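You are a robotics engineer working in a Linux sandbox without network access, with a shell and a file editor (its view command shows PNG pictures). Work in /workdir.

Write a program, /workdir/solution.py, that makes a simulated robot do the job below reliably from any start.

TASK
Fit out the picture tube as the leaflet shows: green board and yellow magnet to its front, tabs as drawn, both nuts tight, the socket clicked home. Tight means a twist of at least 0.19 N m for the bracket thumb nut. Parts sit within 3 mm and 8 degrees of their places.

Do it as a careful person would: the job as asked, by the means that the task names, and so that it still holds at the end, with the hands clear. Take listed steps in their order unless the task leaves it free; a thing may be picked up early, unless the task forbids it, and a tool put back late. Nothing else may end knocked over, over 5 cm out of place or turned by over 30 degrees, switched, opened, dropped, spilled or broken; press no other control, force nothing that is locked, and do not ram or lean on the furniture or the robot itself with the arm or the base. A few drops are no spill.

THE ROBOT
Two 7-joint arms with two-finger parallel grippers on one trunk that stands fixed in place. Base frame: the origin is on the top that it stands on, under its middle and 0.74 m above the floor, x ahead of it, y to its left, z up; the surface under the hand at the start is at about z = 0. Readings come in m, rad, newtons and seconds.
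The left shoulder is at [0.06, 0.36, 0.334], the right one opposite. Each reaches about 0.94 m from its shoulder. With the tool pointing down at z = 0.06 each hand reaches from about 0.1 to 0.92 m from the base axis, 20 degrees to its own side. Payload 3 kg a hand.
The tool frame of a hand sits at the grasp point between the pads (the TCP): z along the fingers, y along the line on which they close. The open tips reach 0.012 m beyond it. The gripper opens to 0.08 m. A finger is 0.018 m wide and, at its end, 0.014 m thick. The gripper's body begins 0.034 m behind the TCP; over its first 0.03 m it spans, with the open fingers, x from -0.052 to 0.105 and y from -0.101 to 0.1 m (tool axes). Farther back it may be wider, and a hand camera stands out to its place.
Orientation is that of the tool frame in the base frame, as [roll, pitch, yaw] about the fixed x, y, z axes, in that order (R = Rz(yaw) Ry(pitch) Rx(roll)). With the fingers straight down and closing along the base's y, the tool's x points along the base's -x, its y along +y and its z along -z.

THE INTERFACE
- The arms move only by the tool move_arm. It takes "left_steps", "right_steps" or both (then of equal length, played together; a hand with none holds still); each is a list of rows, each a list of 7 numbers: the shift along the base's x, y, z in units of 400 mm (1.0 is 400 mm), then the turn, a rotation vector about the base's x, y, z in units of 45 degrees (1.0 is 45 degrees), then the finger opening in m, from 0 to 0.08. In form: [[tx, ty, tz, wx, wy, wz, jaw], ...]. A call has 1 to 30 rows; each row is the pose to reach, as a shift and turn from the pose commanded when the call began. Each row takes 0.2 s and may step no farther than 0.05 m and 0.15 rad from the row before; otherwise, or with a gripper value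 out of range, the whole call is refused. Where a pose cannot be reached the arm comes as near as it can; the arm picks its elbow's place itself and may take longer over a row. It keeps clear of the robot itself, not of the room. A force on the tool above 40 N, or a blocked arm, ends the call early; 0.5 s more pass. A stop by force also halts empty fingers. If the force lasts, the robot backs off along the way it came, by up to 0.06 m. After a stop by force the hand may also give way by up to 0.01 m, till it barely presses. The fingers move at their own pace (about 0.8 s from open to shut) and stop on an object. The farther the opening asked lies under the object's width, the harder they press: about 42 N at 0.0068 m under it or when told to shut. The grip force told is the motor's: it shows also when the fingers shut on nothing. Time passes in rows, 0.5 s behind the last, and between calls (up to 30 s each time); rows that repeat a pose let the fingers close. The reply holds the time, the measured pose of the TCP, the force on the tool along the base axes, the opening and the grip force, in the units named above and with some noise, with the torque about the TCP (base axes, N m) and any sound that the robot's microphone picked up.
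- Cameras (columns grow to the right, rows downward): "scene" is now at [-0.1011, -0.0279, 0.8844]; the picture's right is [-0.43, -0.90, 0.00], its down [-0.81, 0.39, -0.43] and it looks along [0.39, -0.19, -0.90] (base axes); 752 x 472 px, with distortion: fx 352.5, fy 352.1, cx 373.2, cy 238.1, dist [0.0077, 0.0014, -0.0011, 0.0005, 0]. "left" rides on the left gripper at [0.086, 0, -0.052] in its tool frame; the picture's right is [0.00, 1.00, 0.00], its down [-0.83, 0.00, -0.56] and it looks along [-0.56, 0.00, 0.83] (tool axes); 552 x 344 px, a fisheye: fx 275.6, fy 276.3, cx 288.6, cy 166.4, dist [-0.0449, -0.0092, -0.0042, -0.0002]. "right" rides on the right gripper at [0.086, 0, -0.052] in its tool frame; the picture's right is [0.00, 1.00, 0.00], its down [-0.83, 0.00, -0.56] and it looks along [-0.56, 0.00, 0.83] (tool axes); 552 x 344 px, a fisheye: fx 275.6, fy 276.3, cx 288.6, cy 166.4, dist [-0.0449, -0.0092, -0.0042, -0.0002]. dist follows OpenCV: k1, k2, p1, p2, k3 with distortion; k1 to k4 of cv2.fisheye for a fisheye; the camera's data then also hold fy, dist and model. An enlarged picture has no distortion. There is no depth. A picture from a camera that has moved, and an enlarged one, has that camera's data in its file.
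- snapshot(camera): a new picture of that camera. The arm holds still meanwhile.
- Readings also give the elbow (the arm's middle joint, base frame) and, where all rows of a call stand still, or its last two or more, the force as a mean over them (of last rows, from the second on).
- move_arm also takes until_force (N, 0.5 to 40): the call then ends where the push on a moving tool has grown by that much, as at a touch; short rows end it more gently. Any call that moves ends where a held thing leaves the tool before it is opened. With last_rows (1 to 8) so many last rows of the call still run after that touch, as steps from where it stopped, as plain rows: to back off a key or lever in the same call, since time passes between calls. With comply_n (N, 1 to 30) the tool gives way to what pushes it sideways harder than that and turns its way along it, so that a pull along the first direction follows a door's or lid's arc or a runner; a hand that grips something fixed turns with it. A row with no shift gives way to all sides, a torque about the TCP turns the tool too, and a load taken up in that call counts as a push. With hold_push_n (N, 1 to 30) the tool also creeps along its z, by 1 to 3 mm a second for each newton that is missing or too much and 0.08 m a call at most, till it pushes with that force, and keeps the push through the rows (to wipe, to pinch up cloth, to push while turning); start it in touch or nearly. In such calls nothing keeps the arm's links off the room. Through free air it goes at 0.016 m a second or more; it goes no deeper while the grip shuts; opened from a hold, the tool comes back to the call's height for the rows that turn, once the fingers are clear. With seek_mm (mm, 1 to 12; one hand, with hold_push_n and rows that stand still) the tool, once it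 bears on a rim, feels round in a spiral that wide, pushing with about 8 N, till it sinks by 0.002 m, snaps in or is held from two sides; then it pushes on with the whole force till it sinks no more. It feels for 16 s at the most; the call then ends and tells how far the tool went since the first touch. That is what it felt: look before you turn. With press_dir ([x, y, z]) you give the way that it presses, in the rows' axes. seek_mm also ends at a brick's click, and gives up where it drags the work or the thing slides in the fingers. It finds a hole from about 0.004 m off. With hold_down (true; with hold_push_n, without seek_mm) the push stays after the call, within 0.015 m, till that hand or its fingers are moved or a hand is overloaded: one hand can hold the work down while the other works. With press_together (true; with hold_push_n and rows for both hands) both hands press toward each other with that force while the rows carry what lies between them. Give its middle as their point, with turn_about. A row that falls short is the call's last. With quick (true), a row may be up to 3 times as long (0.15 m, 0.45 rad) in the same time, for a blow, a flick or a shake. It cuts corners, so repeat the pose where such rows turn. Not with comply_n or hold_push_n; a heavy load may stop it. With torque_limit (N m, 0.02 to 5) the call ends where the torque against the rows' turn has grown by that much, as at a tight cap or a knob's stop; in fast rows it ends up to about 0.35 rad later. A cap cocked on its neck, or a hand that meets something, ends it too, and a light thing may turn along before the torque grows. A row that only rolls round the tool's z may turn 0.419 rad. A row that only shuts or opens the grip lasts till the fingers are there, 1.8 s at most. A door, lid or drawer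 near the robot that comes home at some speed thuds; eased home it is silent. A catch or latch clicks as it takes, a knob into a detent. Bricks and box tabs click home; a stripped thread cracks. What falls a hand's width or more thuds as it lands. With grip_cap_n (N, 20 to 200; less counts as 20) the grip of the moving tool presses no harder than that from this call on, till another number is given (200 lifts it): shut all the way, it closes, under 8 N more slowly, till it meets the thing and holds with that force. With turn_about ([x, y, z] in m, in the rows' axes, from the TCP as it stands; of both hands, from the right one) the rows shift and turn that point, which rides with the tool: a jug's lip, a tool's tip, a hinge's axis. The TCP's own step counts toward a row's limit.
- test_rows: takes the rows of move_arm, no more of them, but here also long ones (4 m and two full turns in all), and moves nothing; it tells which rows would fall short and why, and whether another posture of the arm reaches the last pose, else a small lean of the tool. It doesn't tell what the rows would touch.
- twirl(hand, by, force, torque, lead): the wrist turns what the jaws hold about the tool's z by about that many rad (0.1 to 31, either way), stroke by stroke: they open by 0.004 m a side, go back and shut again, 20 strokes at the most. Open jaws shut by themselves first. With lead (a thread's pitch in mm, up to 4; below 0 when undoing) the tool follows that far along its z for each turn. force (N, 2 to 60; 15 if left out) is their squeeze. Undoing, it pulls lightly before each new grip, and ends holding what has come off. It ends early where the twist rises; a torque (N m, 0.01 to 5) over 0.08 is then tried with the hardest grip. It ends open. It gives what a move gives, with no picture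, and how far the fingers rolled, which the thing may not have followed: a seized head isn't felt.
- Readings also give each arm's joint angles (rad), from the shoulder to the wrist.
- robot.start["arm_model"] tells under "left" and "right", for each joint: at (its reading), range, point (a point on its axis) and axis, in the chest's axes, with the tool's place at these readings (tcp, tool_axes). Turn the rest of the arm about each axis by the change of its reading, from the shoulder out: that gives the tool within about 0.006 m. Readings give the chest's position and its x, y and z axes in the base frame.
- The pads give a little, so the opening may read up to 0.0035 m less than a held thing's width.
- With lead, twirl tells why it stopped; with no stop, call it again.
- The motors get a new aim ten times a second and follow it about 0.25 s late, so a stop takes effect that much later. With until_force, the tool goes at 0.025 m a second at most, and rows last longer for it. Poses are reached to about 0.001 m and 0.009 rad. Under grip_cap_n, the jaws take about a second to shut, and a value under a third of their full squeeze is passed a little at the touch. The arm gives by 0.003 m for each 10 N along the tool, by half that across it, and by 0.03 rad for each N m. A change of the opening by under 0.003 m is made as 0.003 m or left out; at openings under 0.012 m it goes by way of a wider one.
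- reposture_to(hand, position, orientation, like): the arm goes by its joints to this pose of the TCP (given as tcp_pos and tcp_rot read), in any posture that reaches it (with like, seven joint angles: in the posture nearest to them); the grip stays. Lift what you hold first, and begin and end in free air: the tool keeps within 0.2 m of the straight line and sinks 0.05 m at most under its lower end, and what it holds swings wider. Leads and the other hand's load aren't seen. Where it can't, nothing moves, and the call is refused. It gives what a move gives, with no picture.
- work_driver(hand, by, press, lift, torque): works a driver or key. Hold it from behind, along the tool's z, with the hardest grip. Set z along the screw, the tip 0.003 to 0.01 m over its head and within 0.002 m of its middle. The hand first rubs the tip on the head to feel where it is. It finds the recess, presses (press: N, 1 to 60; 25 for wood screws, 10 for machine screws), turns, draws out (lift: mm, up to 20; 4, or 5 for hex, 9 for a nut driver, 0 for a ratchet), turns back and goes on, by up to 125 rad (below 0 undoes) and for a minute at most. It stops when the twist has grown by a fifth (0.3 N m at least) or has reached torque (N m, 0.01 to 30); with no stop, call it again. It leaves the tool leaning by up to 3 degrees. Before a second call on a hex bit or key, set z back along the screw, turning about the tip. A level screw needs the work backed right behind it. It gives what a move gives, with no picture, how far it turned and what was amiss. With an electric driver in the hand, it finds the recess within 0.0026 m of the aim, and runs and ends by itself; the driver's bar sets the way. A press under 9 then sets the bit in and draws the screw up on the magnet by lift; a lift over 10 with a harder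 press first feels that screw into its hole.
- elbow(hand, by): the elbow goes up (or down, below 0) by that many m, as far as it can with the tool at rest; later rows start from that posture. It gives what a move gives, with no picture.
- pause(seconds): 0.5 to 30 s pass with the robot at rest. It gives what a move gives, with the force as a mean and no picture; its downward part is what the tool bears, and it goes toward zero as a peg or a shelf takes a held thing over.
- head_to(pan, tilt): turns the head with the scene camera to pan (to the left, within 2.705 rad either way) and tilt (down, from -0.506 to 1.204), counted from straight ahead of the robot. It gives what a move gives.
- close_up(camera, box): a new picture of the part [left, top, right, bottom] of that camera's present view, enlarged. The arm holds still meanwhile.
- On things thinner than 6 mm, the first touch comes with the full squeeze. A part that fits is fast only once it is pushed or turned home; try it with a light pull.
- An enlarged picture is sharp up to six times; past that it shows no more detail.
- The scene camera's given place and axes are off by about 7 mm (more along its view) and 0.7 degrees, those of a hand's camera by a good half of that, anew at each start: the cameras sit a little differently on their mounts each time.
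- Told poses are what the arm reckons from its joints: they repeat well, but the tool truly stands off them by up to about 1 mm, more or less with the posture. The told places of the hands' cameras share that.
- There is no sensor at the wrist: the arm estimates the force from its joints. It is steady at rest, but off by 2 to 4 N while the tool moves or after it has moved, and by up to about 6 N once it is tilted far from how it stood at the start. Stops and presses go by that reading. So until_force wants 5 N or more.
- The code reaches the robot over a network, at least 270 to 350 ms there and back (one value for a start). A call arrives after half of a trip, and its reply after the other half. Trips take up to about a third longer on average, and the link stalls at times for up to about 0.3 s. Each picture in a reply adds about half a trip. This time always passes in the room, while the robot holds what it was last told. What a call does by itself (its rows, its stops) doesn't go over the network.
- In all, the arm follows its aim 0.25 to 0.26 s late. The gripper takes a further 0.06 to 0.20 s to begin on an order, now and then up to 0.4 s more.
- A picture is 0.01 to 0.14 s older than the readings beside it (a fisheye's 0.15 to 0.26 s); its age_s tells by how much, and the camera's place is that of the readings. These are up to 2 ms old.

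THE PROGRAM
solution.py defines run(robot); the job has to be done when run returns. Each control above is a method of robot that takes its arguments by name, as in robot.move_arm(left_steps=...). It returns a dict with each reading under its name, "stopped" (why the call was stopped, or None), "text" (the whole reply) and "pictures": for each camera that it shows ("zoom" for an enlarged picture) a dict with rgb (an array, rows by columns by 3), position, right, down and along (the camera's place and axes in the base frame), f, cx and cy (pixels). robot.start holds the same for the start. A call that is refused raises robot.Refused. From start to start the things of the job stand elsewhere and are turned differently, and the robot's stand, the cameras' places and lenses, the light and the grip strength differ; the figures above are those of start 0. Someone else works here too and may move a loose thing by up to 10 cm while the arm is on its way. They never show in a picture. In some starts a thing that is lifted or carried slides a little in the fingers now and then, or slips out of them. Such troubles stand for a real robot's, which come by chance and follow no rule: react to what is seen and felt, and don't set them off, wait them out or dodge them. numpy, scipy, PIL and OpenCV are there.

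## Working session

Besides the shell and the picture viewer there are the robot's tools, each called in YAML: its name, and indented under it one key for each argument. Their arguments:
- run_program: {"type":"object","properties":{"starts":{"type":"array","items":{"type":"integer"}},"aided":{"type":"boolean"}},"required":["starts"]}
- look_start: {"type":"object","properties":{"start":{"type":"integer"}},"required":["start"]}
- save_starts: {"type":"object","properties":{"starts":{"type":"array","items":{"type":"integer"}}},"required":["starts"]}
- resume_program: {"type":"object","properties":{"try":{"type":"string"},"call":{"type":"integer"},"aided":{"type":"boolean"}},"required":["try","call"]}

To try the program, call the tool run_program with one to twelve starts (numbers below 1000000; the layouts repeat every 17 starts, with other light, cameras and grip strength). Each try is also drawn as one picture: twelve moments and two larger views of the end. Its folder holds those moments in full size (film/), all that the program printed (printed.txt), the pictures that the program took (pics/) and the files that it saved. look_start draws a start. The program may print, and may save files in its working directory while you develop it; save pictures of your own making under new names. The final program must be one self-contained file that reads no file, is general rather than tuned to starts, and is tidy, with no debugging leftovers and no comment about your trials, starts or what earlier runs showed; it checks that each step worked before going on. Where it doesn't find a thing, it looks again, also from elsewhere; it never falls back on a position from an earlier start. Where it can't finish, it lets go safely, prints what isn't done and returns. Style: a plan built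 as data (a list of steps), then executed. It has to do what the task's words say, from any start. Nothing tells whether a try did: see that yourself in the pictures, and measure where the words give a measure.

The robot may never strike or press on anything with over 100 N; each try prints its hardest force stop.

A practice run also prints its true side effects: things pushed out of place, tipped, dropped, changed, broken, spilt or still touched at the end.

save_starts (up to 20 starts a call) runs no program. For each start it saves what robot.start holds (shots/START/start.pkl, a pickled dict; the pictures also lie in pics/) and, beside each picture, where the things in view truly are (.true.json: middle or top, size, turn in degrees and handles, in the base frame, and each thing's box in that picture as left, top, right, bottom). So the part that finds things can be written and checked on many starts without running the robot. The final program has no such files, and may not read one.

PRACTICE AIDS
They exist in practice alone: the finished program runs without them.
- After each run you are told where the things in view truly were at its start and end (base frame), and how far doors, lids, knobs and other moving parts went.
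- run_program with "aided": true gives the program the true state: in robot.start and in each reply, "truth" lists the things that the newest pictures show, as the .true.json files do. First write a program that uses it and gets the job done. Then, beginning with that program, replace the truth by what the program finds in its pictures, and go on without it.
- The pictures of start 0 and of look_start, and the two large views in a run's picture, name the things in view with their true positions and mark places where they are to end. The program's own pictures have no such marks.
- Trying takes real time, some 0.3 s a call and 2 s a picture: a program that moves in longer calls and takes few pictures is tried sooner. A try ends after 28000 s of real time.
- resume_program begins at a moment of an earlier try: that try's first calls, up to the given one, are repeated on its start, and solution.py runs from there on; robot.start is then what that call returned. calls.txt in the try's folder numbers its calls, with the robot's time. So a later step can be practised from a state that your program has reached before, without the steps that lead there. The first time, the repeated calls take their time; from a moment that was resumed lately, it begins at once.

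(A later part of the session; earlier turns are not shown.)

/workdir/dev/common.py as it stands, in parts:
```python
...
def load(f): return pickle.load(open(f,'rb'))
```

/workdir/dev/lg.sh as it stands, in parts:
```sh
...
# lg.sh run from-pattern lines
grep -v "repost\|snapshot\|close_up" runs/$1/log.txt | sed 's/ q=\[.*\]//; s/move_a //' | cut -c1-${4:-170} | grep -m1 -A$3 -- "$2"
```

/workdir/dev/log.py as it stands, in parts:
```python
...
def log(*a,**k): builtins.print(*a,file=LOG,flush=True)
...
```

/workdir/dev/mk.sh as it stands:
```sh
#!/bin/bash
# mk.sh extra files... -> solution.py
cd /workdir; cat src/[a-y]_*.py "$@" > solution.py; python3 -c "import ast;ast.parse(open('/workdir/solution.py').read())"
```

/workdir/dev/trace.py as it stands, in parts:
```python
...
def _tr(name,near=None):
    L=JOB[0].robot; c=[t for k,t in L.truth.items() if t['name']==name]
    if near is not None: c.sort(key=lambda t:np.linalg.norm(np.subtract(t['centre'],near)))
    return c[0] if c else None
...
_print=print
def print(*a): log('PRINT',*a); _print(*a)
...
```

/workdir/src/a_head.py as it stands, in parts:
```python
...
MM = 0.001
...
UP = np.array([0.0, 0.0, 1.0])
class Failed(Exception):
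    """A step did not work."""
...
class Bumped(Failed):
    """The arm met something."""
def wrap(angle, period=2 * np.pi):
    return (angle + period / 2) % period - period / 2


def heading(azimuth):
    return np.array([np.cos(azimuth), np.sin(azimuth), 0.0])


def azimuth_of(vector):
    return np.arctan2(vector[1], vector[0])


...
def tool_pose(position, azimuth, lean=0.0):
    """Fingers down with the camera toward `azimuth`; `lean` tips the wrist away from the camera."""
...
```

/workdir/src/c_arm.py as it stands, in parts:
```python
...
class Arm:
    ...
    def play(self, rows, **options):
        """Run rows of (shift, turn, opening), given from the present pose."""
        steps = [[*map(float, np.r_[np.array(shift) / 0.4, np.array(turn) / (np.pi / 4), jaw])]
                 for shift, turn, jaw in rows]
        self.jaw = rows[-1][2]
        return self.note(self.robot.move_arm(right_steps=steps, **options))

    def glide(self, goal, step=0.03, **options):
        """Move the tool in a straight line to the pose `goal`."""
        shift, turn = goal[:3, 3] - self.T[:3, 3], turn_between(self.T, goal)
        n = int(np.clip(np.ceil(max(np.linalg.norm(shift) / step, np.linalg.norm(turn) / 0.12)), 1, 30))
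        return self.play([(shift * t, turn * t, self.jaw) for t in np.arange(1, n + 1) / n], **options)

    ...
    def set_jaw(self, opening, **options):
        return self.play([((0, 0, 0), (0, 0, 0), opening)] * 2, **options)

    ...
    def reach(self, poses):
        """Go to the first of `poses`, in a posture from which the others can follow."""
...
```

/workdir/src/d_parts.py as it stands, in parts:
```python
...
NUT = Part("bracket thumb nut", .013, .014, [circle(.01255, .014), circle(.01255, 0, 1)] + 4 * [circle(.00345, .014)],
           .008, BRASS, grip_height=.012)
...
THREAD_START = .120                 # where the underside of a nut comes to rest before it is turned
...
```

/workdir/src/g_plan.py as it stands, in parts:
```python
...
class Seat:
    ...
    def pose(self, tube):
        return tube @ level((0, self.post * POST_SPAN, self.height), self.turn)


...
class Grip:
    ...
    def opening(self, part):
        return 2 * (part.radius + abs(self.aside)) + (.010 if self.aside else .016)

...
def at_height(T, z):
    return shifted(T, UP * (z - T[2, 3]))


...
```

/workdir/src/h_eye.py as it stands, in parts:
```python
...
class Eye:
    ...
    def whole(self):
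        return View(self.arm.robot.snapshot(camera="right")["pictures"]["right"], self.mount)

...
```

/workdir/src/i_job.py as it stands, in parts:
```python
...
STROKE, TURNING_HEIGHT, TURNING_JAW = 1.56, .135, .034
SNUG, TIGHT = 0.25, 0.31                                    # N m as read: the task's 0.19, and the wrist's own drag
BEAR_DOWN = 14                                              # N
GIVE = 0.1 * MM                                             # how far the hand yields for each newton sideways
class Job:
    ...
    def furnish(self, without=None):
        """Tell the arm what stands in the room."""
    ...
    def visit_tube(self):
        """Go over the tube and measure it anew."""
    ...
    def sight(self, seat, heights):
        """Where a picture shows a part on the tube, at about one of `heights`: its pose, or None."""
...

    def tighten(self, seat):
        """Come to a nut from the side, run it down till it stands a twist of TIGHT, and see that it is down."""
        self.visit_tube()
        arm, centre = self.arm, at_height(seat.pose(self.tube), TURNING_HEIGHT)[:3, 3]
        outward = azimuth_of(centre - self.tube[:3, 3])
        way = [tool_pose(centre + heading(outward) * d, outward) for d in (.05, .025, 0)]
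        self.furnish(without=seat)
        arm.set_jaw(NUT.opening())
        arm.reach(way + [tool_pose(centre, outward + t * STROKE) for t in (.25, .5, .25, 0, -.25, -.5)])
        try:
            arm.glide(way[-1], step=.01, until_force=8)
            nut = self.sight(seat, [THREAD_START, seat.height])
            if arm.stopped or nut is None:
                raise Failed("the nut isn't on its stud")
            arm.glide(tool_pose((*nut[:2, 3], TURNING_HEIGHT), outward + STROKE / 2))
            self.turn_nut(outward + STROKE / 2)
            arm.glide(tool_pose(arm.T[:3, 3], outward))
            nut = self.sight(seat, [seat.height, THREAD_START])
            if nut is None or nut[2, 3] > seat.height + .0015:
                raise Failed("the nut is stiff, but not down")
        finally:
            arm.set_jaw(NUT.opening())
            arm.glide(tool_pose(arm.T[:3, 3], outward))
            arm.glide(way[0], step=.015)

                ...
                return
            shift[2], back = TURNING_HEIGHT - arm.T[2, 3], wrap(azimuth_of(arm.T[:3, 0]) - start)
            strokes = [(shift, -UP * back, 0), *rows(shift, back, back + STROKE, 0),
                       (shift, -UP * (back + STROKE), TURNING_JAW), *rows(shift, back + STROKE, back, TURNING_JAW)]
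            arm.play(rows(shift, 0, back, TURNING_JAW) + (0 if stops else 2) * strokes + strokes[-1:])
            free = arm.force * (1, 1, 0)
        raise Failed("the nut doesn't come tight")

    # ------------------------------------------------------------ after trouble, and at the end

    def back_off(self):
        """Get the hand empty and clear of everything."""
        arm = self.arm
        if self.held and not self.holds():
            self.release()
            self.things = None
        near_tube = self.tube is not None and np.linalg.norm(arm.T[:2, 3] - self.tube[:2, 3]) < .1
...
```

```bash
cd /workdir; cat > dev/n1.py <<'E'
import re,sys,glob
for run in sorted(glob.glob('/workdir/runs/%s_start*'%sys.argv[1])):
    L=open(run+'/log.txt').read().split('\n'); on=False; out=''; pt=None; pw=1
    for l in L:
        if l.startswith('turn_nut'): on=True; out+='\n  '; continue
        if on and (l.startswith(('sight','PRINT')) or 'REFUSED' in l): on=False; out+=' '+l.strip()[:12]
        m=re.search(r't=(\d+).*p=\[.*, (.*)\] w=(\S+) g=(\d+) F=\[.*, (\S+)\] Tz=(\S+)(.*)',l)
        if on and m:
            t,z,w,g,fz,tz,rest=m.groups(); w=float(w)
            if w<.027 and pw<.027:
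                r=re.search(r'row (\d+)',rest); G=g
                if r or float(fz)>6: out+=' [%s%s %.2f>%.2f z%.1f]'%('P' if float(fz)>6 else '', 'r'+r.group(1) if r else '',ptz,float(tz),float(z)*1000-130)
                else: out+='.'
                if 'crack' in l or 'sound' in l: out+=' !!'+l[-60:]
            pw=w; ptz=float(tz)
    print(run[-7:],'grip',G if out else '',out)
E
python3 dev/n1.py 042; grep -il "crack" runs/042*/log.txt; cat runs/042*/log.txt | grep -io "sound.\{0,60\}\|heard.\{0,60\}" | sort | uniq -c
```

```text
_start0 grip 42 
  ........ [r4 0.01>0.03 z4.5] [r7 -0.32>-0.05 z3.6] [r7 -0.10>0.21 z3.7] [r7 -0.08>0.05 z3.7] sight bracke
  ........ [r3 -0.23>-0.20 z4.2] [r7 -0.15>-0.08 z3.7] [r7 -0.12>-0.16 z3.8] [P -0.11>0.25 z3.5] [r5 -0.11>-0.13 z1.7] REFUSED move
  .. [r2 0.17>-0.06 z5.2] [r6 0.06>0.02 z4.7] [r7 0.12>0.24 z4.3] [r7 0.01>-0.02 z3.9] sight bracke
_start1 grip 25 
  .......... [r5 0.00>-0.05 z5.1] [P -0.01>0.14 z3.4]. REFUSED move
   [r4 0.24>0.01 z4.8] [r8 0.11>-0.08 z3.6] [P 0.05>0.36 z3.4] [r2 0.26>0.07 z1.0] [r7 0.15>0.05 z3.5] [r7 0.19>0.13 z3.4] [r7 0.11>0.02 z3.5] sight bracke
  ........ [r3 0.10>-0.07 z5.2] [r8 0.13>0.21 z3.7] [P 0.06>0.11 z3.5] [r2 -0.02>-0.06 z0.7] [r10 0.17>0.04 z3.4] [P 0.13>0.29 z3.1] [r5 0.10>0.02 z1.4] REFUSED move
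   [r2 -0.17>0.24 z5.0] [r7 -0.05>0.03 z3.7] [P 0.08>0.21 z3.4]. REFUSED move
  . [r2 0.11>-0.06 z4.7] [P 0.16>0.20 z3.4]. REFUSED move
   [r5 0.00>0.22 z5.3] [P -0.01>0.12 z3.4]. REFUSED move
  ..... [r2 -0.06>0.07 z4.5] [r7 -0.14>0.19 z3.6] [P 0.06>0.04 z3.2] [r2 0.19>0.13 z1.5] [P 0.00>-0.19 z3.4] [r2 -0.14>0.11 z1.3] [r7 0.02>-0.03 z3.8] [P 0.01>0.12 z3.2]. REFUSED move
start11 grip 22 
  ........ [r3 -0.06>-0.03 z6.0] [r7 0.17>0.06 z3.9] [r7 0.10>-0.03 z3.8] [r7 -0.11>0.08 z3.8] sight bracke
  ..... REFUSED move
start12 grip 26 
  . [r5 -0.11>0.06 z5.1] [P 0.06>0.30 z2.1] REFUSED move
  . [r3 -0.12>-0.04 z5.3] [P 0.22>0.38 z1.1] REFUSED move
start14 grip 26 
  ........ [r3 0.08>0.19 z4.1] [r7 0.17>0.25 z3.9] [r7 0.03>0.46 z3.8] [r7 -0.18>0.12 z3.8] sight bracke
  ........ [r3 0.22>0.36 z4.2] [r7 0.19>0.05 z3.9] [P 0.15>0.34 z3.6] [r2 0.15>0.33 z1.2] [r7 0.13>-0.05 z3.6] [P 0.12>0.48 z3.4] [r4 0.16>0.22 z1.8] REFUSED move
  .... [r4 0.17>0.33 z5.0] [r7 0.15>0.24 z3.6] [r7 0.12>0.22 z3.7] [r7 0.16>0.29 z3.6] sight bracke
start16 grip 36 
  ........ [r4 -0.08>-0.19 z4.2] [r7 -0.10>-0.03 z3.8] [r7 -0.09>0.26 z3.5] [r7 -0.01>0.07 z3.5] sight bracke
  ........ [r3 -0.15>0.09 z5.7] [r7 -0.07>-0.06 z3.5] [r7 0.08>0.01 z3.5] [r7 0.11>0.00 z3.8] sight bracke
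_start2 grip 30 
  ......... [r2 -0.12>0.02 z4.4] [r8 0.02>0.27 z3.6] [r10 -0.06>0.12 z3.9] [r7 0.07>0.32 z3.5] sight bracke
  ........ [r3 -0.01>-0.02 z4.2] [P 0.01>0.11 z3.4] [r2 0.00>0.28 z1.1] [r8 0.03>-0.03 z3.5] [r7 -0.12>0.13 z3.4] [r7 -0.14>0.12 z3.7] sight bracke
_start3 grip 38 
  ........ [r4 0.06>-0.07 z5.1] [r8 -0.05>0.31 z3.7] [r7 -0.13>0.02 z3.8] [r7 0.05>0.20 z3.8] sight bracke
  ... REFUSED move
  ...... [r2 0.09>0.37 z4.2] [r7 -0.14>0.27 z3.8] [r8 -0.10>0.16 z3.6] [r7 0.14>0.13 z3.7] sight bracke
_start5 grip 25 
  ........ [r2 -0.07>-0.04 z5.3] [r8 -0.03>-0.12 z3.5] [r7 -0.17>-0.08 z3.4] [r7 0.01>0.21 z3.3] sight bracke
  ......... [r2 -0.08>-0.01 z5.3] [r7 -0.05>0.00 z3.3] [r7 -0.14>-0.14 z3.6] [r7 -0.12>0.05 z3.4] sight bracke
_start6 grip  
_start7 grip 34 
  ....... [r3 -0.16>0.03 z4.8] [P 0.17>0.15 z3.9] [r2 -0.09>-0.01 z1.0] [r8 0.10>0.35 z3.5] [r7 -0.05>0.29 z3.5] [r7 -0.24>0.05 z3.8] sight bracke
  .... [r2 -0.17>0.21 z5.0] [r6 -0.16>0.00 z2.9] [P -0.02>0.09 z3.8]. REFUSED move
   [r4 -0.01>-0.11 z5.5] [P 0.25>-0.07 z2.2] REFUSED move
  .. [r3 -0.08>-0.06 z4.3] [r7 0.07>0.30 z3.5] [r7 -0.09>0.31 z3.6] [r7 0.06>0.15 z3.6] sight bracke
_start9 grip  
      7 heard: snap
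```

```bash
cd /workdir; for s in 11 3; do grep -v "repost\|snapshot\|close_up" runs/042_start$s/log.txt | sed 's/ q=\[.*\]//; s/move_a //' | cut -c1-150 | grep -m1 -B6 -A22 REFUSED.move; done
```

```text
   #251 t=589 (6.7) p=[0.2583, -0.2848, 0.1343] w=0.0249 g=22 F=[1.4, 2.1, 0.0] Tz=-0.02 
   #252 t=591 (2.7) p=[0.2582, -0.2848, 0.1352] w=0.0339 g=0 F=[-1.1, 1.7, 0.0] Tz=-0.04 
   #253 t=600 (9.4) p=[0.2588, -0.2849, 0.1343] w=0.0341 g=0 F=[-0.5, 1.4, 1.6] Tz=-0.05 
   #254 t=601 (2.4) p=[0.2585, -0.2851, 0.1343] w=0.0251 g=22 F=[-2.6, 0.0, 2.2] Tz=-0.05 
   #255 t=604 (5.7) p=[0.258, -0.285, 0.134] w=0.0251 g=22 F=[0.9, 2.5, -3.1] Tz=-0.06 
   #256 t=607 (3.5) p=[0.2578, -0.2852, 0.1329] w=0.0341 g=0 F=[-0.4, 2.3, 1.3] Tz=0.02 
   REFUSED move_arm row 1 steps farther than a row can; nothing moved []
   #257 t=609 (1.6) p=[0.2578, -0.2853, 0.1329] w=0.0420 g=0 F=[-0.7, 2.6, 1.4] Tz=0.02 
   #258 t=611 (1.5) p=[0.2585, -0.2848, 0.1347] w=0.0420 g=0 F=[-0.4, 2.7, 0.1] Tz=-0.19 
   #259 t=612 (1.1) p=[0.2563, -0.2342, 0.1349] w=0.0420 g=0 F=[-1.7, 2.4, 0.7] Tz=0.05 
PRINT tighten a bracket thumb nut: row 1 steps farther than a row can; nothing moved
back_off
tighten bracket thumb nut-1
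visit_tube
gauge_tube
     fit gauge_tube share 0.76 (256.8 -350.4 -0.4) az -179.9 tilt 0.0
  -> tube (257.1 -350.3 0.0) az -179.9 tilt 0.0 truth ([0.257, -0.351, 0.086], -90.0)
   #265 t=623 (1.3) p=[0.3005, -0.3487, 0.2217] w=0.0420 g=0 F=[-0.2, 1.9, 1.4] Tz=-0.02 
   #269 t=633 (2.5) p=[0.2569, -0.2838, 0.1352] w=0.0420 g=0 F=[-0.2, 2.4, 2.0] Tz=-0.05 
sight bracket thumb nut-1 [0.12, 0.113]
     fit sight share 0.25 (256.6 -284.3 121.4) az -179.9 tilt 0.0
     fit sight share 0.23 (257.1 -284.1 114.1) az -179.9 tilt 0.0
  -> seen False truth ([0.258, -0.285, 0.123], 127.0, 0)
   #271 t=635 (0.9) p=[0.2569, -0.2838, 0.1353] w=0.0420 g=0 F=[0.0, 2.1, 2.1] Tz=-0.05 
   #272 t=636 (0.6) p=[0.2569, -0.2838, 0.1353] w=0.0420 g=0 F=[0.0, 2.4, 1.9] Tz=-0.02 
   #273 t=638 (1.0) p=[0.2565, -0.2348, 0.1351] w=0.0420 g=0 F=[-0.2, 0.1, 0.8] Tz=-0.1 
PRINT tighten a bracket thumb nut: the nut isn't on its stud
back_off
tighten bracket thumb nut-1
   #245 t=549 (5.3) p=[0.2569, -0.3346, 0.1343] w=0.0244 g=38 F=[-3.9, -2.4, -1.3] Tz=0.04 
   #246 t=552 (3.6) p=[0.2569, -0.3346, 0.1332] w=0.0344 g=0 F=[-2.9, -0.2, 1.0] Tz=0.08 
   #247 t=560 (12.8) p=[0.2573, -0.3344, 0.1361] w=0.0344 g=0 F=[-1.6, -0.4, 0.8] Tz=0.13 
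   #248 t=562 (2.6) p=[0.2571, -0.3346, 0.1362] w=0.0244 g=38 F=[-2.3, -1.6, 0.8] Tz=0.14 
   #249 t=565 (5.5) p=[0.257, -0.3345, 0.1359] w=0.0244 g=38 F=[-1.7, 0.9, -4.6] Tz=0.1 
   #250 t=567 (2.5) p=[0.257, -0.3348, 0.137] w=0.0344 g=0 F=[-2.8, 1.5, -0.8] Tz=0.11 
   REFUSED move_arm row 1 steps farther than a row can; nothing moved []
   #251 t=569 (0.8) p=[0.257, -0.3347, 0.137] w=0.0416 g=0 F=[-2.9, 1.2, -0.9] Tz=0.14 
   #252 t=571 (1.4) p=[0.2569, -0.3346, 0.1361] w=0.0416 g=0 F=[-3.0, 0.7, -2.3] Tz=0.03 
   #253 t=572 (1.1) p=[0.2569, -0.2843, 0.1351] w=0.0416 g=0 F=[-1.1, -0.8, 0.2] Tz=-0.02 
PRINT tighten a bracket thumb nut: row 1 steps farther than a row can; nothing moved
back_off
tighten bracket thumb nut-1
visit_tube
gauge_tube
     fit gauge_tube share 0.73 (256.3 -400.2 -0.1) az 179.9 tilt 0.0
  -> tube (256.2 -400.5 0.0) az 179.9 tilt 0.0 truth ([0.257, -0.401, 0.086], -90.0)
   #260 t=583 (1.3) p=[0.2995, -0.4092, 0.2212] w=0.0416 g=0 F=[0.0, -1.3, 1.6] Tz=-0.06 
   #264 t=594 (2.3) p=[0.2557, -0.335, 0.1345] w=0.0416 g=0 F=[-1.3, -0.1, 0.2] Tz=-0.01 
sight bracket thumb nut-1 [0.12, 0.113]
     fit sight share 0.22 (256.0 -334.5 120.9) az 179.9 tilt 0.0
     fit sight share 0.22 (256.3 -334.3 112.9) az 179.9 tilt 0.0
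  -> seen False truth ([0.257, -0.335, 0.125], -120.0, 0)
   #266 t=595 (1.0) p=[0.2557, -0.3349, 0.1345] w=0.0416 g=0 F=[-1.6, 0.0, 0.1] Tz=-0.01 
   #267 t=596 (0.8) p=[0.2557, -0.3349, 0.1345] w=0.0416 g=0 F=[-0.7, 0.2, -0.5] Tz=-0.02 
   #268 t=598 (1.1) p=[0.2565, -0.2844, 0.1354] w=0.0416 g=0 F=[-2.6, 0.1, 1.6] Tz=-0.01 
PRINT tighten a bracket thumb nut: the nut isn't on its stud
back_off
tighten bracket thumb nut-1
```

```bash
cd /workdir; python3 - <<'E'
s=open('src/i_job.py').read()
a=s.index('    def tighten(self, seat):'); b=s.index('    # ------------------------------------------------------------ after trouble')
s=s[:a]+'''    def sight_nut(self, seat):
        """Where the nut between the open fingers is."""
        nut = self.sight(seat, np.linspace(seat.height, THREAD_START, 5))
        if nut is None:
            raise Failed("the nut isn't on its stud")
        return nut[:3, 3]

    def tighten(self, seat):
        """Come to a nut from the side, run it down, and turn it till it has stood a twist of TIGHT three times."""
        self.visit_tube()
        arm, centre = self.arm, at_height(seat.pose(self.tube), TURNING_HEIGHT)[:3, 3]
        outward = azimuth_of(centre - self.tube[:3, 3])
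        start, way = outward + STROKE / 2, [tool_pose(centre + heading(outward) * d, outward) for d in (.05, .025, 0)]
        self.furnish(without=seat)
        arm.set_jaw(NUT.opening())
        arm.reach(way + [tool_pose(centre, outward + t * STROKE) for t in (.25, .5, .25, 0, -.25, -.5)])
        try:
            arm.glide(way[-1], step=.01, until_force=8)
            if arm.stopped:
                raise Bumped("the hand met something beside the nut")
            arm.glide(tool_pose((*self.sight_nut(seat)[:2], TURNING_HEIGHT), start))
            arm.set_jaw(TURNING_JAW)
            for _ in range(15):
                resisted = self.turn_nut(start, spare=2, torque_limit=SNUG)
                if self.sight_nut(seat)[2] < seat.height + (.0015 if resisted else .0005):
                    break
            stops = (self.turn_nut(start, torque_limit=TIGHT, hold_push_n=BEAR_DOWN) for _ in range(16))
            if len(list(islice(filter(None, stops), 3))) < 3 or self.sight_nut(seat)[2] > seat.height + .0015:
                raise Failed("the nut doesn't come down tight")
        finally:
            arm.set_jaw(NUT.opening())
            arm.glide(tool_pose(arm.T[:3, 3], outward))
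            arm.glide(way[0], step=.015)

    def turn_nut(self, start, spare=0, **options):
        """Turn the nut by a stroke and come back open to the azimuth `start`; tells whether the twist stopped that.

        If it didn't, `spare` more strokes follow. The hand yields to side forces, as the tube stands loose.
        Bearing down on the nut lets the pads carry more twist before they slip.
        """
        arm, still, bearing = self.arm, np.zeros(3), "hold_push_n" in options

        def give(jaw):
            before = arm.force
            arm.play([(still, still, jaw)] * 3)
            return (arm.force - before) * (GIVE, GIVE, 0)

        def rows(shift, begin, end, jaw):
            return [(shift, -UP * (begin + (end - begin) * t), jaw) for t in (0, .25, .5, .75, 1, 1)]

        shift = give(0)
        if abs(arm.width - 2 * NUT.radius) > .004:
            raise Failed("the nut isn't between the fingers")
        arm.play(4 * bearing * [(shift, still, 0)] + rows(shift, 0, STROKE, 0), **options)
        resisted = "torque" in (arm.stopped or "")
        shift = give(TURNING_JAW) * (0 if bearing else -1) + UP * (TURNING_HEIGHT - arm.T[2, 3])
        back = wrap(azimuth_of(arm.T[:3, 0]) - start)
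        more = rows(shift, back, back + STROKE, 0) + rows(shift, back + STROKE, back, TURNING_JAW)
        arm.play(rows(shift, 0, back, TURNING_JAW) + (0 if resisted else spare) * more)
        if abs(arm.T[2, 3] - TURNING_HEIGHT) > MM:
            arm.glide(at_height(arm.T, TURNING_HEIGHT))
        return resisted

'''+s[b:]
open('src/i_job.py','w').write(s)
E
cat > dev/e2.py <<'E'

def _yaw(J,seat):
    J.eye.whole(); t=_tr('bracket thumb nut',seat.pose(J.tube)[:3,3]); return t['yaw'],t['centre'][2],_tr('picture tube')['yaw']
def _exp(J,seat):
    J.visit_tube()
    arm, centre = J.arm, at_height(seat.pose(J.tube), TURNING_HEIGHT)[:3, 3]
    outward = azimuth_of(centre - J.tube[:3, 3])
    start, way = outward + STROKE / 2, [tool_pose(centre + heading(outward) * d, outward) for d in (.05, .025, 0)]
    J.furnish(without=seat); arm.set_jaw(NUT.opening())
    arm.reach(way + [tool_pose(centre, outward + t * STROKE) for t in (.25, .5, .25, 0, -.25, -.5)])
    arm.glide(way[-1], step=.01, until_force=8)
    arm.glide(tool_pose((*J.sight_nut(seat)[:2], TURNING_HEIGHT), start))
    arm.set_jaw(TURNING_JAW,grip_cap_n=20)
    for _ in range(15):
        r=J.turn_nut(start,spare=2,torque_limit=SNUG); z=J.sight_nut(seat)[2]; _print(int(r),'%.1f'%(z*1000),_yaw(J,seat)[:2],end='; ')
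        if z<seat.height+(.0015 if r else .0005): break
    for cap,press,n in [(20,0,6),(20,14,4),(20,22,3),(30,0,3),(30,14,3),(200,0,3),(200,14,3),(200,22,2)]:
        arm.set_jaw(TURNING_JAW,grip_cap_n=cap); out=[]
        for _ in range(n):
            r=J.turn_nut(start,torque_limit=TIGHT,**({'hold_push_n':press} if press else {})); y=_yaw(J,seat); out.append('%s%d'%('*'*r,y[0]-y[2]))
        _print('\ncap',cap,'press',press,*out,'tube',y[2],end='')
    arm.set_jaw(NUT.opening()); arm.glide(tool_pose(arm.T[:3, 3], outward)); arm.glide(way[0], step=.015)
PLAN=[(s[0],_exp,*s[2:]) if 'tighten' in s[0] else s for s in PLAN]
E
python3 dev/mkres.py 042_start0 9 10; dev/mk.sh dev/log.py dev/trace.py dev/res.py dev/e2.py; grep -n "STEP 9" runs/042_start0/log.txt; grep -c . runs/042_start0/calls.txt; sed -n '185,192p' runs/042_start0/calls.txt | cut -c1-120
```

```text
call 201
385:STEP 9 tighten a bracket thumb nut call 201
494
185 408.6 s reposture_to
186 408.9 s close_up
187 410.4 s move_arm
188 413.1 s move_arm
189 414.7 s move_arm
190 415.9 s move_arm
191 417.9 s reposture_to
192 419.9 s reposture_to
```

resume_program:
  try: "042_start0"
  call: 201
  aided: true

```text
start 0: the program ran to its end; ended at 1265 s after 420 calls; force stops 0; side effects: none; picture: runs/043_start0/film.png
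truly, at the start (base frame, m): rubber cushion ring middle [0.406, -0.335, 0.004], turned 113.0 degrees; deflection yoke middle [0.171, -0.202, 0.016], turned -148.0 degrees; yoke bracket middle [0.315, -0.539, 0.017], turned 4.0 degrees; red centring ring middle [0.4, -0.429, 0.004], turned -141.0 degrees; blue centring ring middle [0.391, -0.087, 0.004], turned -178.0 degrees; focus magnet middle [0.29, -0.191, 0.007], turned -97.0 degrees; ion trap middle [0.351, -0.161, 0.005], turned -19.0 degrees; bracket thumb nut middle [0.157, -0.523, 0.007], turned -157.0 degrees; bracket thumb nut middle [0.291, -0.635, 0.007], turned -96.0 degrees; neck socket middle [0.364, -0.63, 0.009], turned -165.0 degrees; picture tube middle [0.257, -0.4, 0.086], turned -90.0 degrees; bracket rest middle [0.315, -0.539, 0.007], turned -86.0 degrees; picture tube leaflet middle [0.595, -0.362, 0.133], turned -99.0 degrees; turret leaflet middle [0.564, 0.23, 0.133], turned -90.0 degrees; tall glass tube middle [0.229, -0.698, 0.053], turned -90.0 degrees; detent star middle [0.32, 0.01, 0.006], turned -90.0 degrees
truly, at the end (base frame, m): rubber cushion ring middle [0.257, -0.406, 0.072], turned -19.0 degrees; deflection yoke middle [0.257, -0.406, 0.092], turned -95.0 degrees; yoke bracket middle [0.257, -0.407, 0.111], turned 85.0 degrees; red centring ring middle [0.4, -0.429, 0.004], turned -141.0 degrees; blue centring ring middle [0.391, -0.087, 0.004], turned -178.0 degrees; focus magnet middle [0.29, -0.191, 0.007], turned -97.0 degrees; ion trap middle [0.351, -0.161, 0.005], turned -19.0 degrees; bracket thumb nut middle [0.264, -0.34, 0.12], turned -151.0 degrees; neck socket middle [0.364, -0.63, 0.009], turned -165.0 degrees; picture tube middle [0.258, -0.406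, 0.086], turned -96.0 degrees; bracket rest middle [0.315, -0.539, 0.007], turned -86.0 degrees; channel knob middle [0.24, -0.005, 0.01], turned -90.0 degrees; picture tube leaflet middle [0.595, -0.362, 0.133], turned -99.0 degrees; detent star middle [0.32, 0.01, 0.006], turned -90.0 degrees; green channel strip middle [0.324, 0.39, 0.039], turned -90.0 degrees; brown channel strip middle [0.324, 0.35, 0.039], turned -90.0 degrees
0 118.7 (21.0, 0.126); 0 118.0 (121.0, 0.125); 0 117.2 (-149.0, 0.124); 0 116.5 (-58.0, 0.123); 0 115.8 (32.0, 0.123); 0 115.1 (122.0, 0.122); 0 114.3 (-149.0, 0.121); 0 113.4 (-59.0, 0.12); 
cap 20 press 0 2 2 1 *1 1 1 tube -90.0
cap 20 press 14 0 *0 0 *-1 tube -90.0
cap 20 press 22 *-1 -1 *-1 tube -91.0
cap 30 press 0 -2 *7 *0 tube -95.0
cap 30 press 14 -2 *-2 *-2 tube -95.0
cap 200 press 0 *-10 -10 *-11 tube -95.0
cap 200 press 14 *-11 *-11 *-11 tube -95.0
cap 200 press 22 *-12 *-12 tube -95.00 118.1 (-34.0, 0.126); 0 118.0 (55.0, 0.125); 0 116.8 (146.0, 0.124); 0 116.0 (-125.0, 0.123); 0 115.5 (-35.0, 0.123); 0 114.3 (56.0, 0.122); 0 112.9 (146.0, 0.121); 
cap 20 press 0 151 62 -28 -41 -41 -41 tube -95.0
cap 20 press 14 *-41 -42 -43 -43 tube -95.0
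cap 20 press 22 -44 *-44 *-44 tube -95.0
cap 30 press 0 -44 -44 -44 tube -96.0
cap 30 press 14 -46 -46 *-45 tube -95.0
cap 200 press 0 *-53 *-54 *-54 tube -95.0
cap 200 press 14 -54 *-54 *-54 tube -96.0
cap 200 press 22 *-55 *-55 tube -96.0The picture tube is fitted out.
```

```bash
cd /workdir; grep "move_a" runs/043_start0/log.txt | sed 's/move_a //; s/stopped in row/row/; s/(right hand).*//; s/ (.*) p=/ /' | awk 'NR>=88 && NR<=150' | cut -c1-130
```

```text
   #123 t=706 [0.2553, -0.4695, 0.1335] w=0.0345 g=0 F=[0.7, -0.9, 0.3] Tz=-0.06 
   #124 t=708 [0.2568, -0.4708, 0.1302] w=0.0345 g=0 F=[1.2, -0.4, 1.5] Tz=-0.06 
   #125 t=709 [0.2567, -0.4708, 0.1355] w=0.0345 g=0 F=[1.0, -1.4, 1.2] Tz=-0.15 
   #127 t=712 [0.2572, -0.4701, 0.1355] w=0.0246 g=20 F=[4.8, 1.5, 2.2] Tz=-0.07 
   #128 t=716 [0.2525, -0.4756, 0.1335] w=0.0251 g=18 F=[0.3, -2.2, 2.2] Tz=-0.12 row 10 
   #129 t=717 [0.2529, -0.4747, 0.1327] w=0.0339 g=0 F=[0.2, -1.5, 1.7] Tz=-0.06 
   #130 t=719 [0.2545, -0.474, 0.1352] w=0.0345 g=3 F=[6.3, 1.8, 1.1] Tz=-0.22 
   #132 t=721 [0.2544, -0.474, 0.1352] w=0.0345 g=3 F=[6.6, 1.6, 0.8] Tz=-0.22 
   #133 t=723 [0.2544, -0.4737, 0.1352] w=0.0246 g=27 F=[7.2, 4.7, 2.2] Tz=-0.16 
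   #134 t=725 [0.2517, -0.4738, 0.1352] w=0.0246 g=22 F=[-3.2, 2.2, 2.3] Tz=-0.07 
   #135 t=728 [0.2516, -0.4738, 0.1352] w=0.0337 g=0 F=[0.5, -0.4, 2.2] Tz=-0.08 
   #136 t=730 [0.2524, -0.4738, 0.1349] w=0.0337 g=0 F=[1.3, -1.6, 1.9] Tz=-0.15 
   #138 t=732 [0.253, -0.4731, 0.1349] w=0.0246 g=25 F=[2.1, 2.0, 1.6] Tz=-0.26 
   #139 t=734 [0.2522, -0.4731, 0.1346] w=0.0251 g=22 F=[1.4, -6.4, 2.9] Tz=-0.02 row 3 
   #140 t=736 [0.2525, -0.4724, 0.1348] w=0.0341 g=0 F=[1.2, -1.6, 2.5] Tz=-0.1 
   #141 t=738 [0.2524, -0.4729, 0.1351] w=0.0341 g=0 F=[0.3, -2.0, 2.2] Tz=-0.12 
   #143 t=740 [0.2522, -0.4731, 0.135] w=0.0244 g=24 F=[-0.1, -1.0, 1.7] Tz=-0.11 
   #144 t=742 [0.252, -0.473, 0.1351] w=0.0246 g=21 F=[1.2, -0.7, 4.9] Tz=0.03 row 3 
   #145 t=744 [0.252, -0.473, 0.1351] w=0.0345 g=0 F=[0.6, -0.7, 3.6] Tz=-0.14 
   #146 t=746 [0.2519, -0.4732, 0.1348] w=0.0345 g=0 F=[0.7, -0.6, 2.3] Tz=0.03 
   #148 t=748 [0.2519, -0.4731, 0.1348] w=0.0345 g=0 F=[0.8, -0.6, 2.2] Tz=0.02 
   #149 t=749 [0.252, -0.4729, 0.1348] w=0.0244 g=28 F=[-0.6, -0.2, 2.3] Tz=-0.12 
   #150 t=754 [0.2525, -0.4727, 0.1336] w=0.0249 g=25 F=[1.1, 2.0, 13.1] Tz=-0.11 
   #151 t=756 [0.2524, -0.4727, 0.1335] w=0.0339 g=0 F=[0.8, -0.9, 1.5] Tz=-0.11 
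   #152 t=758 [0.2526, -0.4734, 0.1317] w=0.0339 g=0 F=[1.1, -0.4, 2.5] Tz=-0.06 
   #153 t=759 [0.2526, -0.4731, 0.1356] w=0.0339 g=0 F=[0.0, -1.0, 2.4] Tz=-0.13 
   #155 t=762 [0.2523, -0.4733, 0.1355] w=0.0246 g=25 F=[-0.6, -0.7, 2.9] Tz=-0.21 
   #156 t=764 [0.2521, -0.4734, 0.1337] w=0.0246 g=21 F=[1.9, -1.1, 2.8] Tz=-0.2 row 8 
   #157 t=766 [0.2521, -0.4734, 0.1337] w=0.0345 g=0 F=[2.3, -0.8, 1.9] Tz=-0.18 
   #158 t=768 [0.2522, -0.4731, 0.1343] w=0.0345 g=0 F=[0.5, -3.5, 1.2] Tz=-0.05 
   #160 t=771 [0.2523, -0.4731, 0.135] w=0.0246 g=24 F=[0.4, -2.4, 2.1] Tz=-0.09 
   #161 t=773 [0.2521, -0.4734, 0.1336] w=0.0246 g=24 F=[1.3, -0.4, 4.1] Tz=0.23 row 7 
   #162 t=775 [0.2521, -0.4734, 0.1336] w=0.0345 g=0 F=[0.9, -0.3, 3.0] Tz=0.01 
   #163 t=777 [0.2522, -0.4735, 0.1349] w=0.0345 g=0 F=[1.2, 0.9, 1.9] Tz=-0.04 
   #165 t=779 [0.2521, -0.4735, 0.1348] w=0.0345 g=0 F=[1.2, 0.9, 1.8] Tz=-0.03 
   #166 t=780 [0.2522, -0.4734, 0.1348] w=0.0244 g=42 F=[0.4, -0.2, 1.2] Tz=-0.24 
   #167 t=782 [0.2519, -0.4731, 0.1348] w=0.0242 g=42 F=[3.1, -1.8, 3.1] Tz=0.13 row 4 
   #168 t=783 [0.2519, -0.4731, 0.1348] w=0.0341 g=0 F=[1.9, -1.6, 2.5] Tz=-0.1 
   #169 t=785 [0.2517, -0.4734, 0.135] w=0.0341 g=0 F=[0.1, 0.4, 0.3] Tz=-0.04 
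   #171 t=788 [0.2518, -0.4731, 0.135] w=0.0249 g=42 F=[2.2, 1.6, 0.5] Tz=0.03 
   #172 t=790 [0.2521, -0.4729, 0.1348] w=0.0246 g=42 F=[-0.6, -1.5, 2.8] Tz=-0.01 
   #173 t=792 [0.252, -0.4729, 0.1348] w=0.0337 g=0 F=[-0.4, -1.1, 2.8] Tz=-0.14 
   #174 t=794 [0.2522, -0.4734, 0.1346] w=0.0337 g=0 F=[0.9, 0.0, 0.3] Tz=0.03 
   #176 t=796 [0.2522, -0.4734, 0.1346] w=0.0249 g=42 F=[0.2, 0.4, 1.2] Tz=0.09 
   #177 t=798 [0.252, -0.4729, 0.1349] w=0.0242 g=42 F=[1.9, -1.0, 2.3] Tz=0.04 row 6 
   #178 t=800 [0.252, -0.4729, 0.1349] w=0.0343 g=0 F=[2.1, -1.6, 1.9] Tz=0.11 
   #179 t=802 [0.2518, -0.4729, 0.1351] w=0.0343 g=0 F=[0.3, -0.7, 1.7] Tz=-0.12 
   #181 t=804 [0.2519, -0.4729, 0.1351] w=0.0343 g=0 F=[0.3, -0.5, 1.8] Tz=-0.12 
   #182 t=805 [0.2518, -0.473, 0.1351] w=0.0249 g=42 F=[-0.1, -1.2, 1.7] Tz=-0.04 
   #183 t=808 [0.2517, -0.4731, 0.1335] w=0.0244 g=42 F=[1.4, -1.3, 1.3] Tz=-0.08 row 8 
   #184 t=810 [0.2518, -0.473, 0.1334] w=0.0343 g=0 F=[1.3, -1.8, 1.7] Tz=-0.1 
   #185 t=812 [0.2524, -0.4736, 0.1348] w=0.0343 g=0 F=[2.5, -1.5, 1.9] Tz=-0.04 
   #187 t=814 [0.2523, -0.4736, 0.1348] w=0.0249 g=42 F=[2.9, -1.8, 1.8] Tz=-0.12 
   #188 t=817 [0.2517, -0.4731, 0.1335] w=0.0244 g=42 F=[0.2, -0.4, 3.6] Tz=-0.11 row 8 
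   #189 t=819 [0.2517, -0.4733, 0.1333] w=0.0343 g=0 F=[0.4, -1.6, 3.3] Tz=-0.14 
   #190 t=821 [0.2523, -0.4732, 0.135] w=0.0343 g=0 F=[1.2, -0.8, 0.8] Tz=-0.09 
   #192 t=823 [0.2521, -0.4735, 0.1349] w=0.0246 g=42 F=[0.4, -2.5, 0.9] Tz=-0.01 
   #193 t=826 [0.2519, -0.4737, 0.1335] w=0.0242 g=42 F=[-1.4, -0.4, 3.5] Tz=-0.21 row 8 
   #194 t=828 [0.2519, -0.4736, 0.1333] w=0.0343 g=0 F=[-1.3, -0.4, 2.0] Tz=-0.13 
   #195 t=830 [0.2521, -0.474, 0.1346] w=0.0343 g=0 F=[0.5, -0.3, 3.3] Tz=-0.2 
   #197 t=832 [0.252, -0.474, 0.1346] w=0.0343 g=0 F=[0.4, -0.4, 3.3] Tz=-0.19 
   #198 t=834 [0.2523, -0.4737, 0.1346] w=0.0246 g=42 F=[1.7, 0.1, 3.0] Tz=-0.27 
   #199 t=836 [0.2523, -0.4751, 0.1337] w=0.0244 g=42 F=[4.0, -1.3, 2.0] Tz=0.11 row 8 
```

```bash
cd /workdir; grep "move_a" runs/043_start0/log.txt | sed 's/move_a //; s/stopped in row/row/; s/(right hand).*//; s/ (.*) p=/ /' | awk 'NR>=62 && NR<=88' | cut -c1-130; grep repost runs/043_start0/log.txt | sed -n '1,8p' | sed 's/.*q=//'; python3 -c "
import pickle; print(pickle.load(open('shots/0/start.pkl','rb'))['arm_model']['right']['range'])"
```

```text
   #92 t=645 [0.257, -0.4666, 0.1346] w=0.0345 g=0 F=[0.6, -0.4, 1.5] Tz=-0.13 
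   #93 t=648 [0.2568, -0.4668, 0.1345] w=0.0244 g=20 F=[-0.7, -3.1, 1.6] Tz=-0.07 
   #94 t=652 [0.2573, -0.4662, 0.1333] w=0.0246 g=17 F=[-1.7, -1.5, 16.7] Tz=-0.19 
   #95 t=654 [0.2572, -0.4662, 0.1332] w=0.0345 g=0 F=[0.8, -0.8, 2.2] Tz=-0.15 
   #96 t=656 [0.2572, -0.4661, 0.1317] w=0.0345 g=0 F=[0.7, -1.4, 2.2] Tz=0.06 
   #97 t=657 [0.2572, -0.466, 0.135] w=0.0345 g=0 F=[1.3, -1.8, 0.5] Tz=-0.1 
   #99 t=660 [0.2568, -0.4665, 0.1349] w=0.0244 g=21 F=[-1.7, -4.9, 0.3] Tz=-0.21 
   #100 t=662 [0.2572, -0.4671, 0.1337] w=0.0246 g=17 F=[0.6, -0.6, 2.4] Tz=0.1 row 7 
   #101 t=663 [0.2572, -0.4672, 0.1337] w=0.0345 g=0 F=[0.9, -0.8, 1.8] Tz=-0.04 
   #102 t=665 [0.2575, -0.4671, 0.1347] w=0.0345 g=0 F=[0.7, -1.4, 2.1] Tz=0.05 
   #104 t=668 [0.2575, -0.4672, 0.1347] w=0.0244 g=20 F=[1.5, -1.0, 2.3] Tz=0.09 
   #105 t=672 [0.2566, -0.4673, 0.1334] w=0.0246 g=16 F=[-3.5, -5.3, 12.0] Tz=-0.18 
   #106 t=674 [0.2565, -0.4673, 0.1333] w=0.0345 g=0 F=[0.1, -2.8, 1.5] Tz=-0.15 
   #107 t=676 [0.2573, -0.4672, 0.1317] w=0.0345 g=0 F=[0.5, -1.5, 2.5] Tz=-0.04 
   #108 t=677 [0.2574, -0.4671, 0.1351] w=0.0345 g=0 F=[0.0, -1.4, 0.2] Tz=-0.21 
   #110 t=679 [0.2574, -0.467, 0.1351] w=0.0244 g=20 F=[0.4, -1.3, 0.0] Tz=-0.2 
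   #111 t=682 [0.2578, -0.4679, 0.1339] w=0.0246 g=17 F=[1.3, 0.9, 2.1] Tz=0.1 row 7 
   #112 t=683 [0.2578, -0.4678, 0.1339] w=0.0345 g=0 F=[0.8, -0.7, 2.2] Tz=-0.04 
   #113 t=685 [0.2577, -0.4678, 0.1343] w=0.0345 g=0 F=[1.1, -1.1, 2.2] Tz=-0.12 
   #115 t=687 [0.2577, -0.4678, 0.1343] w=0.0345 g=0 F=[1.2, -1.1, 2.1] Tz=-0.12 
   #116 t=689 [0.2577, -0.4677, 0.1342] w=0.0244 g=20 F=[1.4, -1.1, 2.2] Tz=-0.01 
   #117 t=693 [0.2552, -0.4717, 0.1336] w=0.0249 g=18 F=[-0.6, -3.8, 3.9] Tz=0.08 row 9 
   #118 t=695 [0.2552, -0.4717, 0.1335] w=0.0337 g=0 F=[0.2, -0.9, 1.2] Tz=-0.04 
   #119 t=697 [0.2559, -0.4712, 0.1346] w=0.0337 g=0 F=[-0.2, -1.3, 1.7] Tz=0.02 
   #121 t=699 [0.2576, -0.47, 0.1346] w=0.0244 g=20 F=[7.6, 4.8, 0.6] Tz=-0.08 
   #122 t=704 [0.2554, -0.4695, 0.1335] w=0.0246 g=18 F=[-5.6, 3.3, 15.6] Tz=0.03 
   #123 t=706 [0.2553, -0.4695, 0.1335] w=0.0345 g=0 F=[0.7, -0.9, 0.3] Tz=-0.06 
[1.11, -1.23, -1.3, 2.66, -0.72, 1.81, 0.86] 
[-0.1, -0.73, -0.29, 2.71, -0.92, 1.29, 0.54] 
[-1.27, -0.22, 0.67, 2.77, -1.14, 0.79, 0.24] 
[-2.09, -0.3, 1.3, 2.71, -2.25, -0.23, 0.33] 
[-2.42, -0.23, 1.59, 2.68, -2.65, -0.51, 0.3] 
[-2.19, -0.16, 1.4, 2.74, -1.9, -0.01, -0.15] 
[-2.15, 0.5, 1.67, 2.69, -1.33, 0.87, 0.39] 
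[-2.06, 1.17, 1.86, 2.66, -0.69, 1.76, 0.81] 
[[-2.86234, 2.86234], [-1.72788, 1.72788], [-2.86234, 2.86234], [0.10472, 3.03687], [-2.86234, 2.86234], [-0.57596, 3.12414], [-3.64774, 2.07694]]
```

```bash
cd /workdir; cat > dev/e2.py <<'E'

def _yaw(J,seat):
    J.eye.whole(); t=_tr('bracket thumb nut',seat.pose(J.tube)[:3,3]); return t['yaw'],t['centre'][2],_tr('picture tube')['yaw']
def _exp(J,seat):
    global TURNING_HEIGHT, STROKE
    J.visit_tube(); TURNING_HEIGHT=.135; STROKE=1.56
    arm, centre = J.arm, at_height(seat.pose(J.tube), TURNING_HEIGHT)[:3, 3]
    outward = azimuth_of(centre - J.tube[:3, 3])
    start, way = outward + STROKE / 2, [tool_pose(centre + heading(outward) * d, outward) for d in (.05, .025, 0)]
    J.furnish(without=seat); arm.set_jaw(NUT.opening())
    arm.reach(way + [tool_pose(centre, outward + t * STROKE) for t in (.25, .5, .25, 0, -.25, -.5)])
    arm.glide(way[-1], step=.01, until_force=8)
    arm.glide(tool_pose((*J.sight_nut(seat)[:2], TURNING_HEIGHT), start))
    arm.set_jaw(TURNING_JAW)
    J.turn_nut(start,spare=2,torque_limit=SNUG)
    home=arm.T[:3,3].copy(); Z=np.zeros(3)
    for z0,jaw in [(.1335,TURNING_JAW),(.1335,0),(.136,0),(.139,0)]:
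        arm.set_jaw(TURNING_JAW); arm.glide(tool_pose((*home[:2],z0+.002),outward)); arm.glide(tool_pose((*home[:2],z0),outward)); arm.set_jaw(jaw); out=[]
        for k in range(6):
            if arm.T[2,3]<.1275 or arm.force[2]>28: break
            arm.play([(-UP*.0015,Z,jaw)]*3); out.append('%.1f:%.1f'%(arm.T[2,3]*1000,arm.force[2]))
        _print(jaw,arm.squeeze,*out)
    arm.set_jaw(TURNING_JAW); arm.glide(tool_pose(home,start))
    for _ in range(15):
        r=J.turn_nut(start,spare=2,torque_limit=SNUG); z=J.sight_nut(seat)[2]
        if z<seat.height+(.0015 if r else .0005): break
    for h,st,press,n in [(.135,1.56,0,7),(.131,1.2,0,3),(.1275,1.0,0,3),(.135,1.56,14,4),(.129,1.0,14,3),(.135,.8,18,3)]:
        TURNING_HEIGHT,STROKE=h,st; start=outward+st/2; arm.glide(tool_pose((*arm.T[:2,3],h),start)); out=[]
        for _ in range(n):
            r=J.turn_nut(start,torque_limit=TIGHT,**({'hold_push_n':press} if press else {})); y=_yaw(J,seat); out.append('%s%d'%('*'*r,y[0]-y[2]))
        _print('h',h,'press',press,*out,'tube',y[2],end='; ')
    arm.set_jaw(NUT.opening()); arm.glide(tool_pose(arm.T[:3, 3], outward)); arm.glide(way[0], step=.015)
PLAN=[(s[0],_exp,*s[2:]) if 'tighten' in s[0] else s for s in PLAN]
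E
python3 dev/mkres.py 042_start11 9 10; dev/mk.sh dev/log.py dev/trace.py dev/res.py dev/e2.py
```

```text
call 161
```

resume_program:
  try: "042_start11"
  call: 161
  aided: true

```text
start 11: the program ran to its end; ended at 1180 s after 443 calls; force stops 0; side effects: none; picture: runs/044_start11/film.png
truly, at the start (base frame, m): rubber cushion ring middle [0.157, -0.099, 0.004], turned 14.0 degrees; deflection yoke middle [0.397, -0.2, 0.016], turned 121.0 degrees; yoke bracket middle [0.249, -0.482, 0.017], turned -4.0 degrees; red centring ring middle [0.405, -0.385, 0.004], turned 57.0 degrees; blue centring ring middle [0.417, -0.097, 0.004], turned 31.0 degrees; focus magnet middle [0.275, -0.047, 0.007], turned -100.0 degrees; ion trap middle [0.186, -0.036, 0.005], turned -62.0 degrees; bracket thumb nut middle [0.167, -0.555, 0.007], turned -102.0 degrees; bracket thumb nut middle [0.238, -0.57, 0.007], turned -74.0 degrees; neck socket middle [0.379, -0.446, 0.009], turned -141.0 degrees; bracket rest middle [0.249, -0.482, 0.007], turned -94.0 degrees; tall glass tube middle [0.229, -0.648, 0.053], turned -90.0 degrees; picture tube middle [0.257, -0.35, 0.086], turned -90.0 degrees; yellow coil can middle [0.177, -0.648, 0.037], turned -90.0 degrees; black metal tube middle [0.229, -0.698, 0.036], turned -90.0 degrees; picture tube leaflet middle [0.587, -0.318, 0.133], turned -92.0 degrees
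truly, at the end (base frame, m): rubber cushion ring middle [0.256, -0.352, 0.072], turned -20.0 degrees; deflection yoke middle [0.255, -0.351, 0.092], turned -90.0 degrees; yoke bracket middle [0.256, -0.351, 0.111], turned 90.0 degrees; red centring ring middle [0.405, -0.385, 0.004], turned 57.0 degrees; blue centring ring middle [0.417, -0.097, 0.004], turned 31.0 degrees; focus magnet middle [0.275, -0.047, 0.007], turned -100.0 degrees; ion trap middle [0.186, -0.036, 0.005], turned -62.0 degrees; bracket thumb nut middle [0.256, -0.285, 0.12], turned -167.0 degrees; bracket thumb nut middle [0.255, -0.417, 0.12], turned -151.0 degrees; neck socket middle [0.379, -0.446, 0.009], turned -141.0 degrees; picture tube middle [0.255, -0.351, 0.086], turned -90.0 degrees; channel knob middle [0.24, 0.045, 0.01], turned -90.0 degrees; detent star middle [0.32, 0.06, 0.006], turned -90.0 degrees; picture tube leaflet middle [0.587, -0.318, 0.133], turned -92.0 degrees; nylon collar middle [0.25, 0.105, 0.005], turned -90.0 degrees; brown channel strip middle [0.324, 0.4, 0.039], turned -90.0 degrees
0.034 0.0 132.2:1.4 130.5:2.0 129.4:2.0 127.5:1.7 126.7:1.8
0 21.8 133.7:4.9 133.7:12.5 133.1:16.2 133.0:20.6 132.9:28.6
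0 22.3 136.1:4.0 136.1:11.4 135.3:13.6 133.7:13.5 132.8:17.1 132.8:23.6
0 21.8 138.4:4.7 138.4:8.3 138.0:13.9 136.4:13.9 134.9:14.0 133.5:14.4
h 0.135 press 0 *-53 -54 -54 -56 -56 -56 -57 tube -90.0; h 0.131 press 0 *-57 -56 *-56 tube -91.0; h 0.1275 press 0 -56 *-57 *-58 tube -90.0; h 0.135 press 14 *-58 *-57 *-57 -58 tube -91.0; h 0.129 press 14 -60 *-60 -61 tube -91.0; h 0.135 press 18 *-61 *-61 *-61 tube -91.0; 0.034 0.0 132.5:1.5 130.6:1.5 129.7:1.5 127.5:1.3 126.6:1.3
0 21.9 133.9:7.5 133.9:11.1 132.8:16.1 132.8:19.7 132.7:27.4 132.6:31.5
0 22.0 136.7:8.9 136.6:12.4 135.3:14.7 133.6:15.4 132.9:20.7 132.8:25.6
0 22.3 139.4:4.3 139.4:11.3 139.2:14.1 139.0:21.1 138.9:25.3 138.9:29.1
h 0.135 press 0 -71 -71 *-73 -73 -73 -73 -73 tube -91.0; h 0.131 press 0 *-74 -73 -74 tube -91.0; h 0.1275 press 0 -74 -74 -75 tube -91.0; h 0.135 press 14 *-75 *-75 -75 *-75 tube -91.0; h 0.129 press 14 *-76 -77 *-77 tube -90.0; h 0.135 press 18 *-77 -77 *-77 tube -90.0; The picture tube is fitted out.
```

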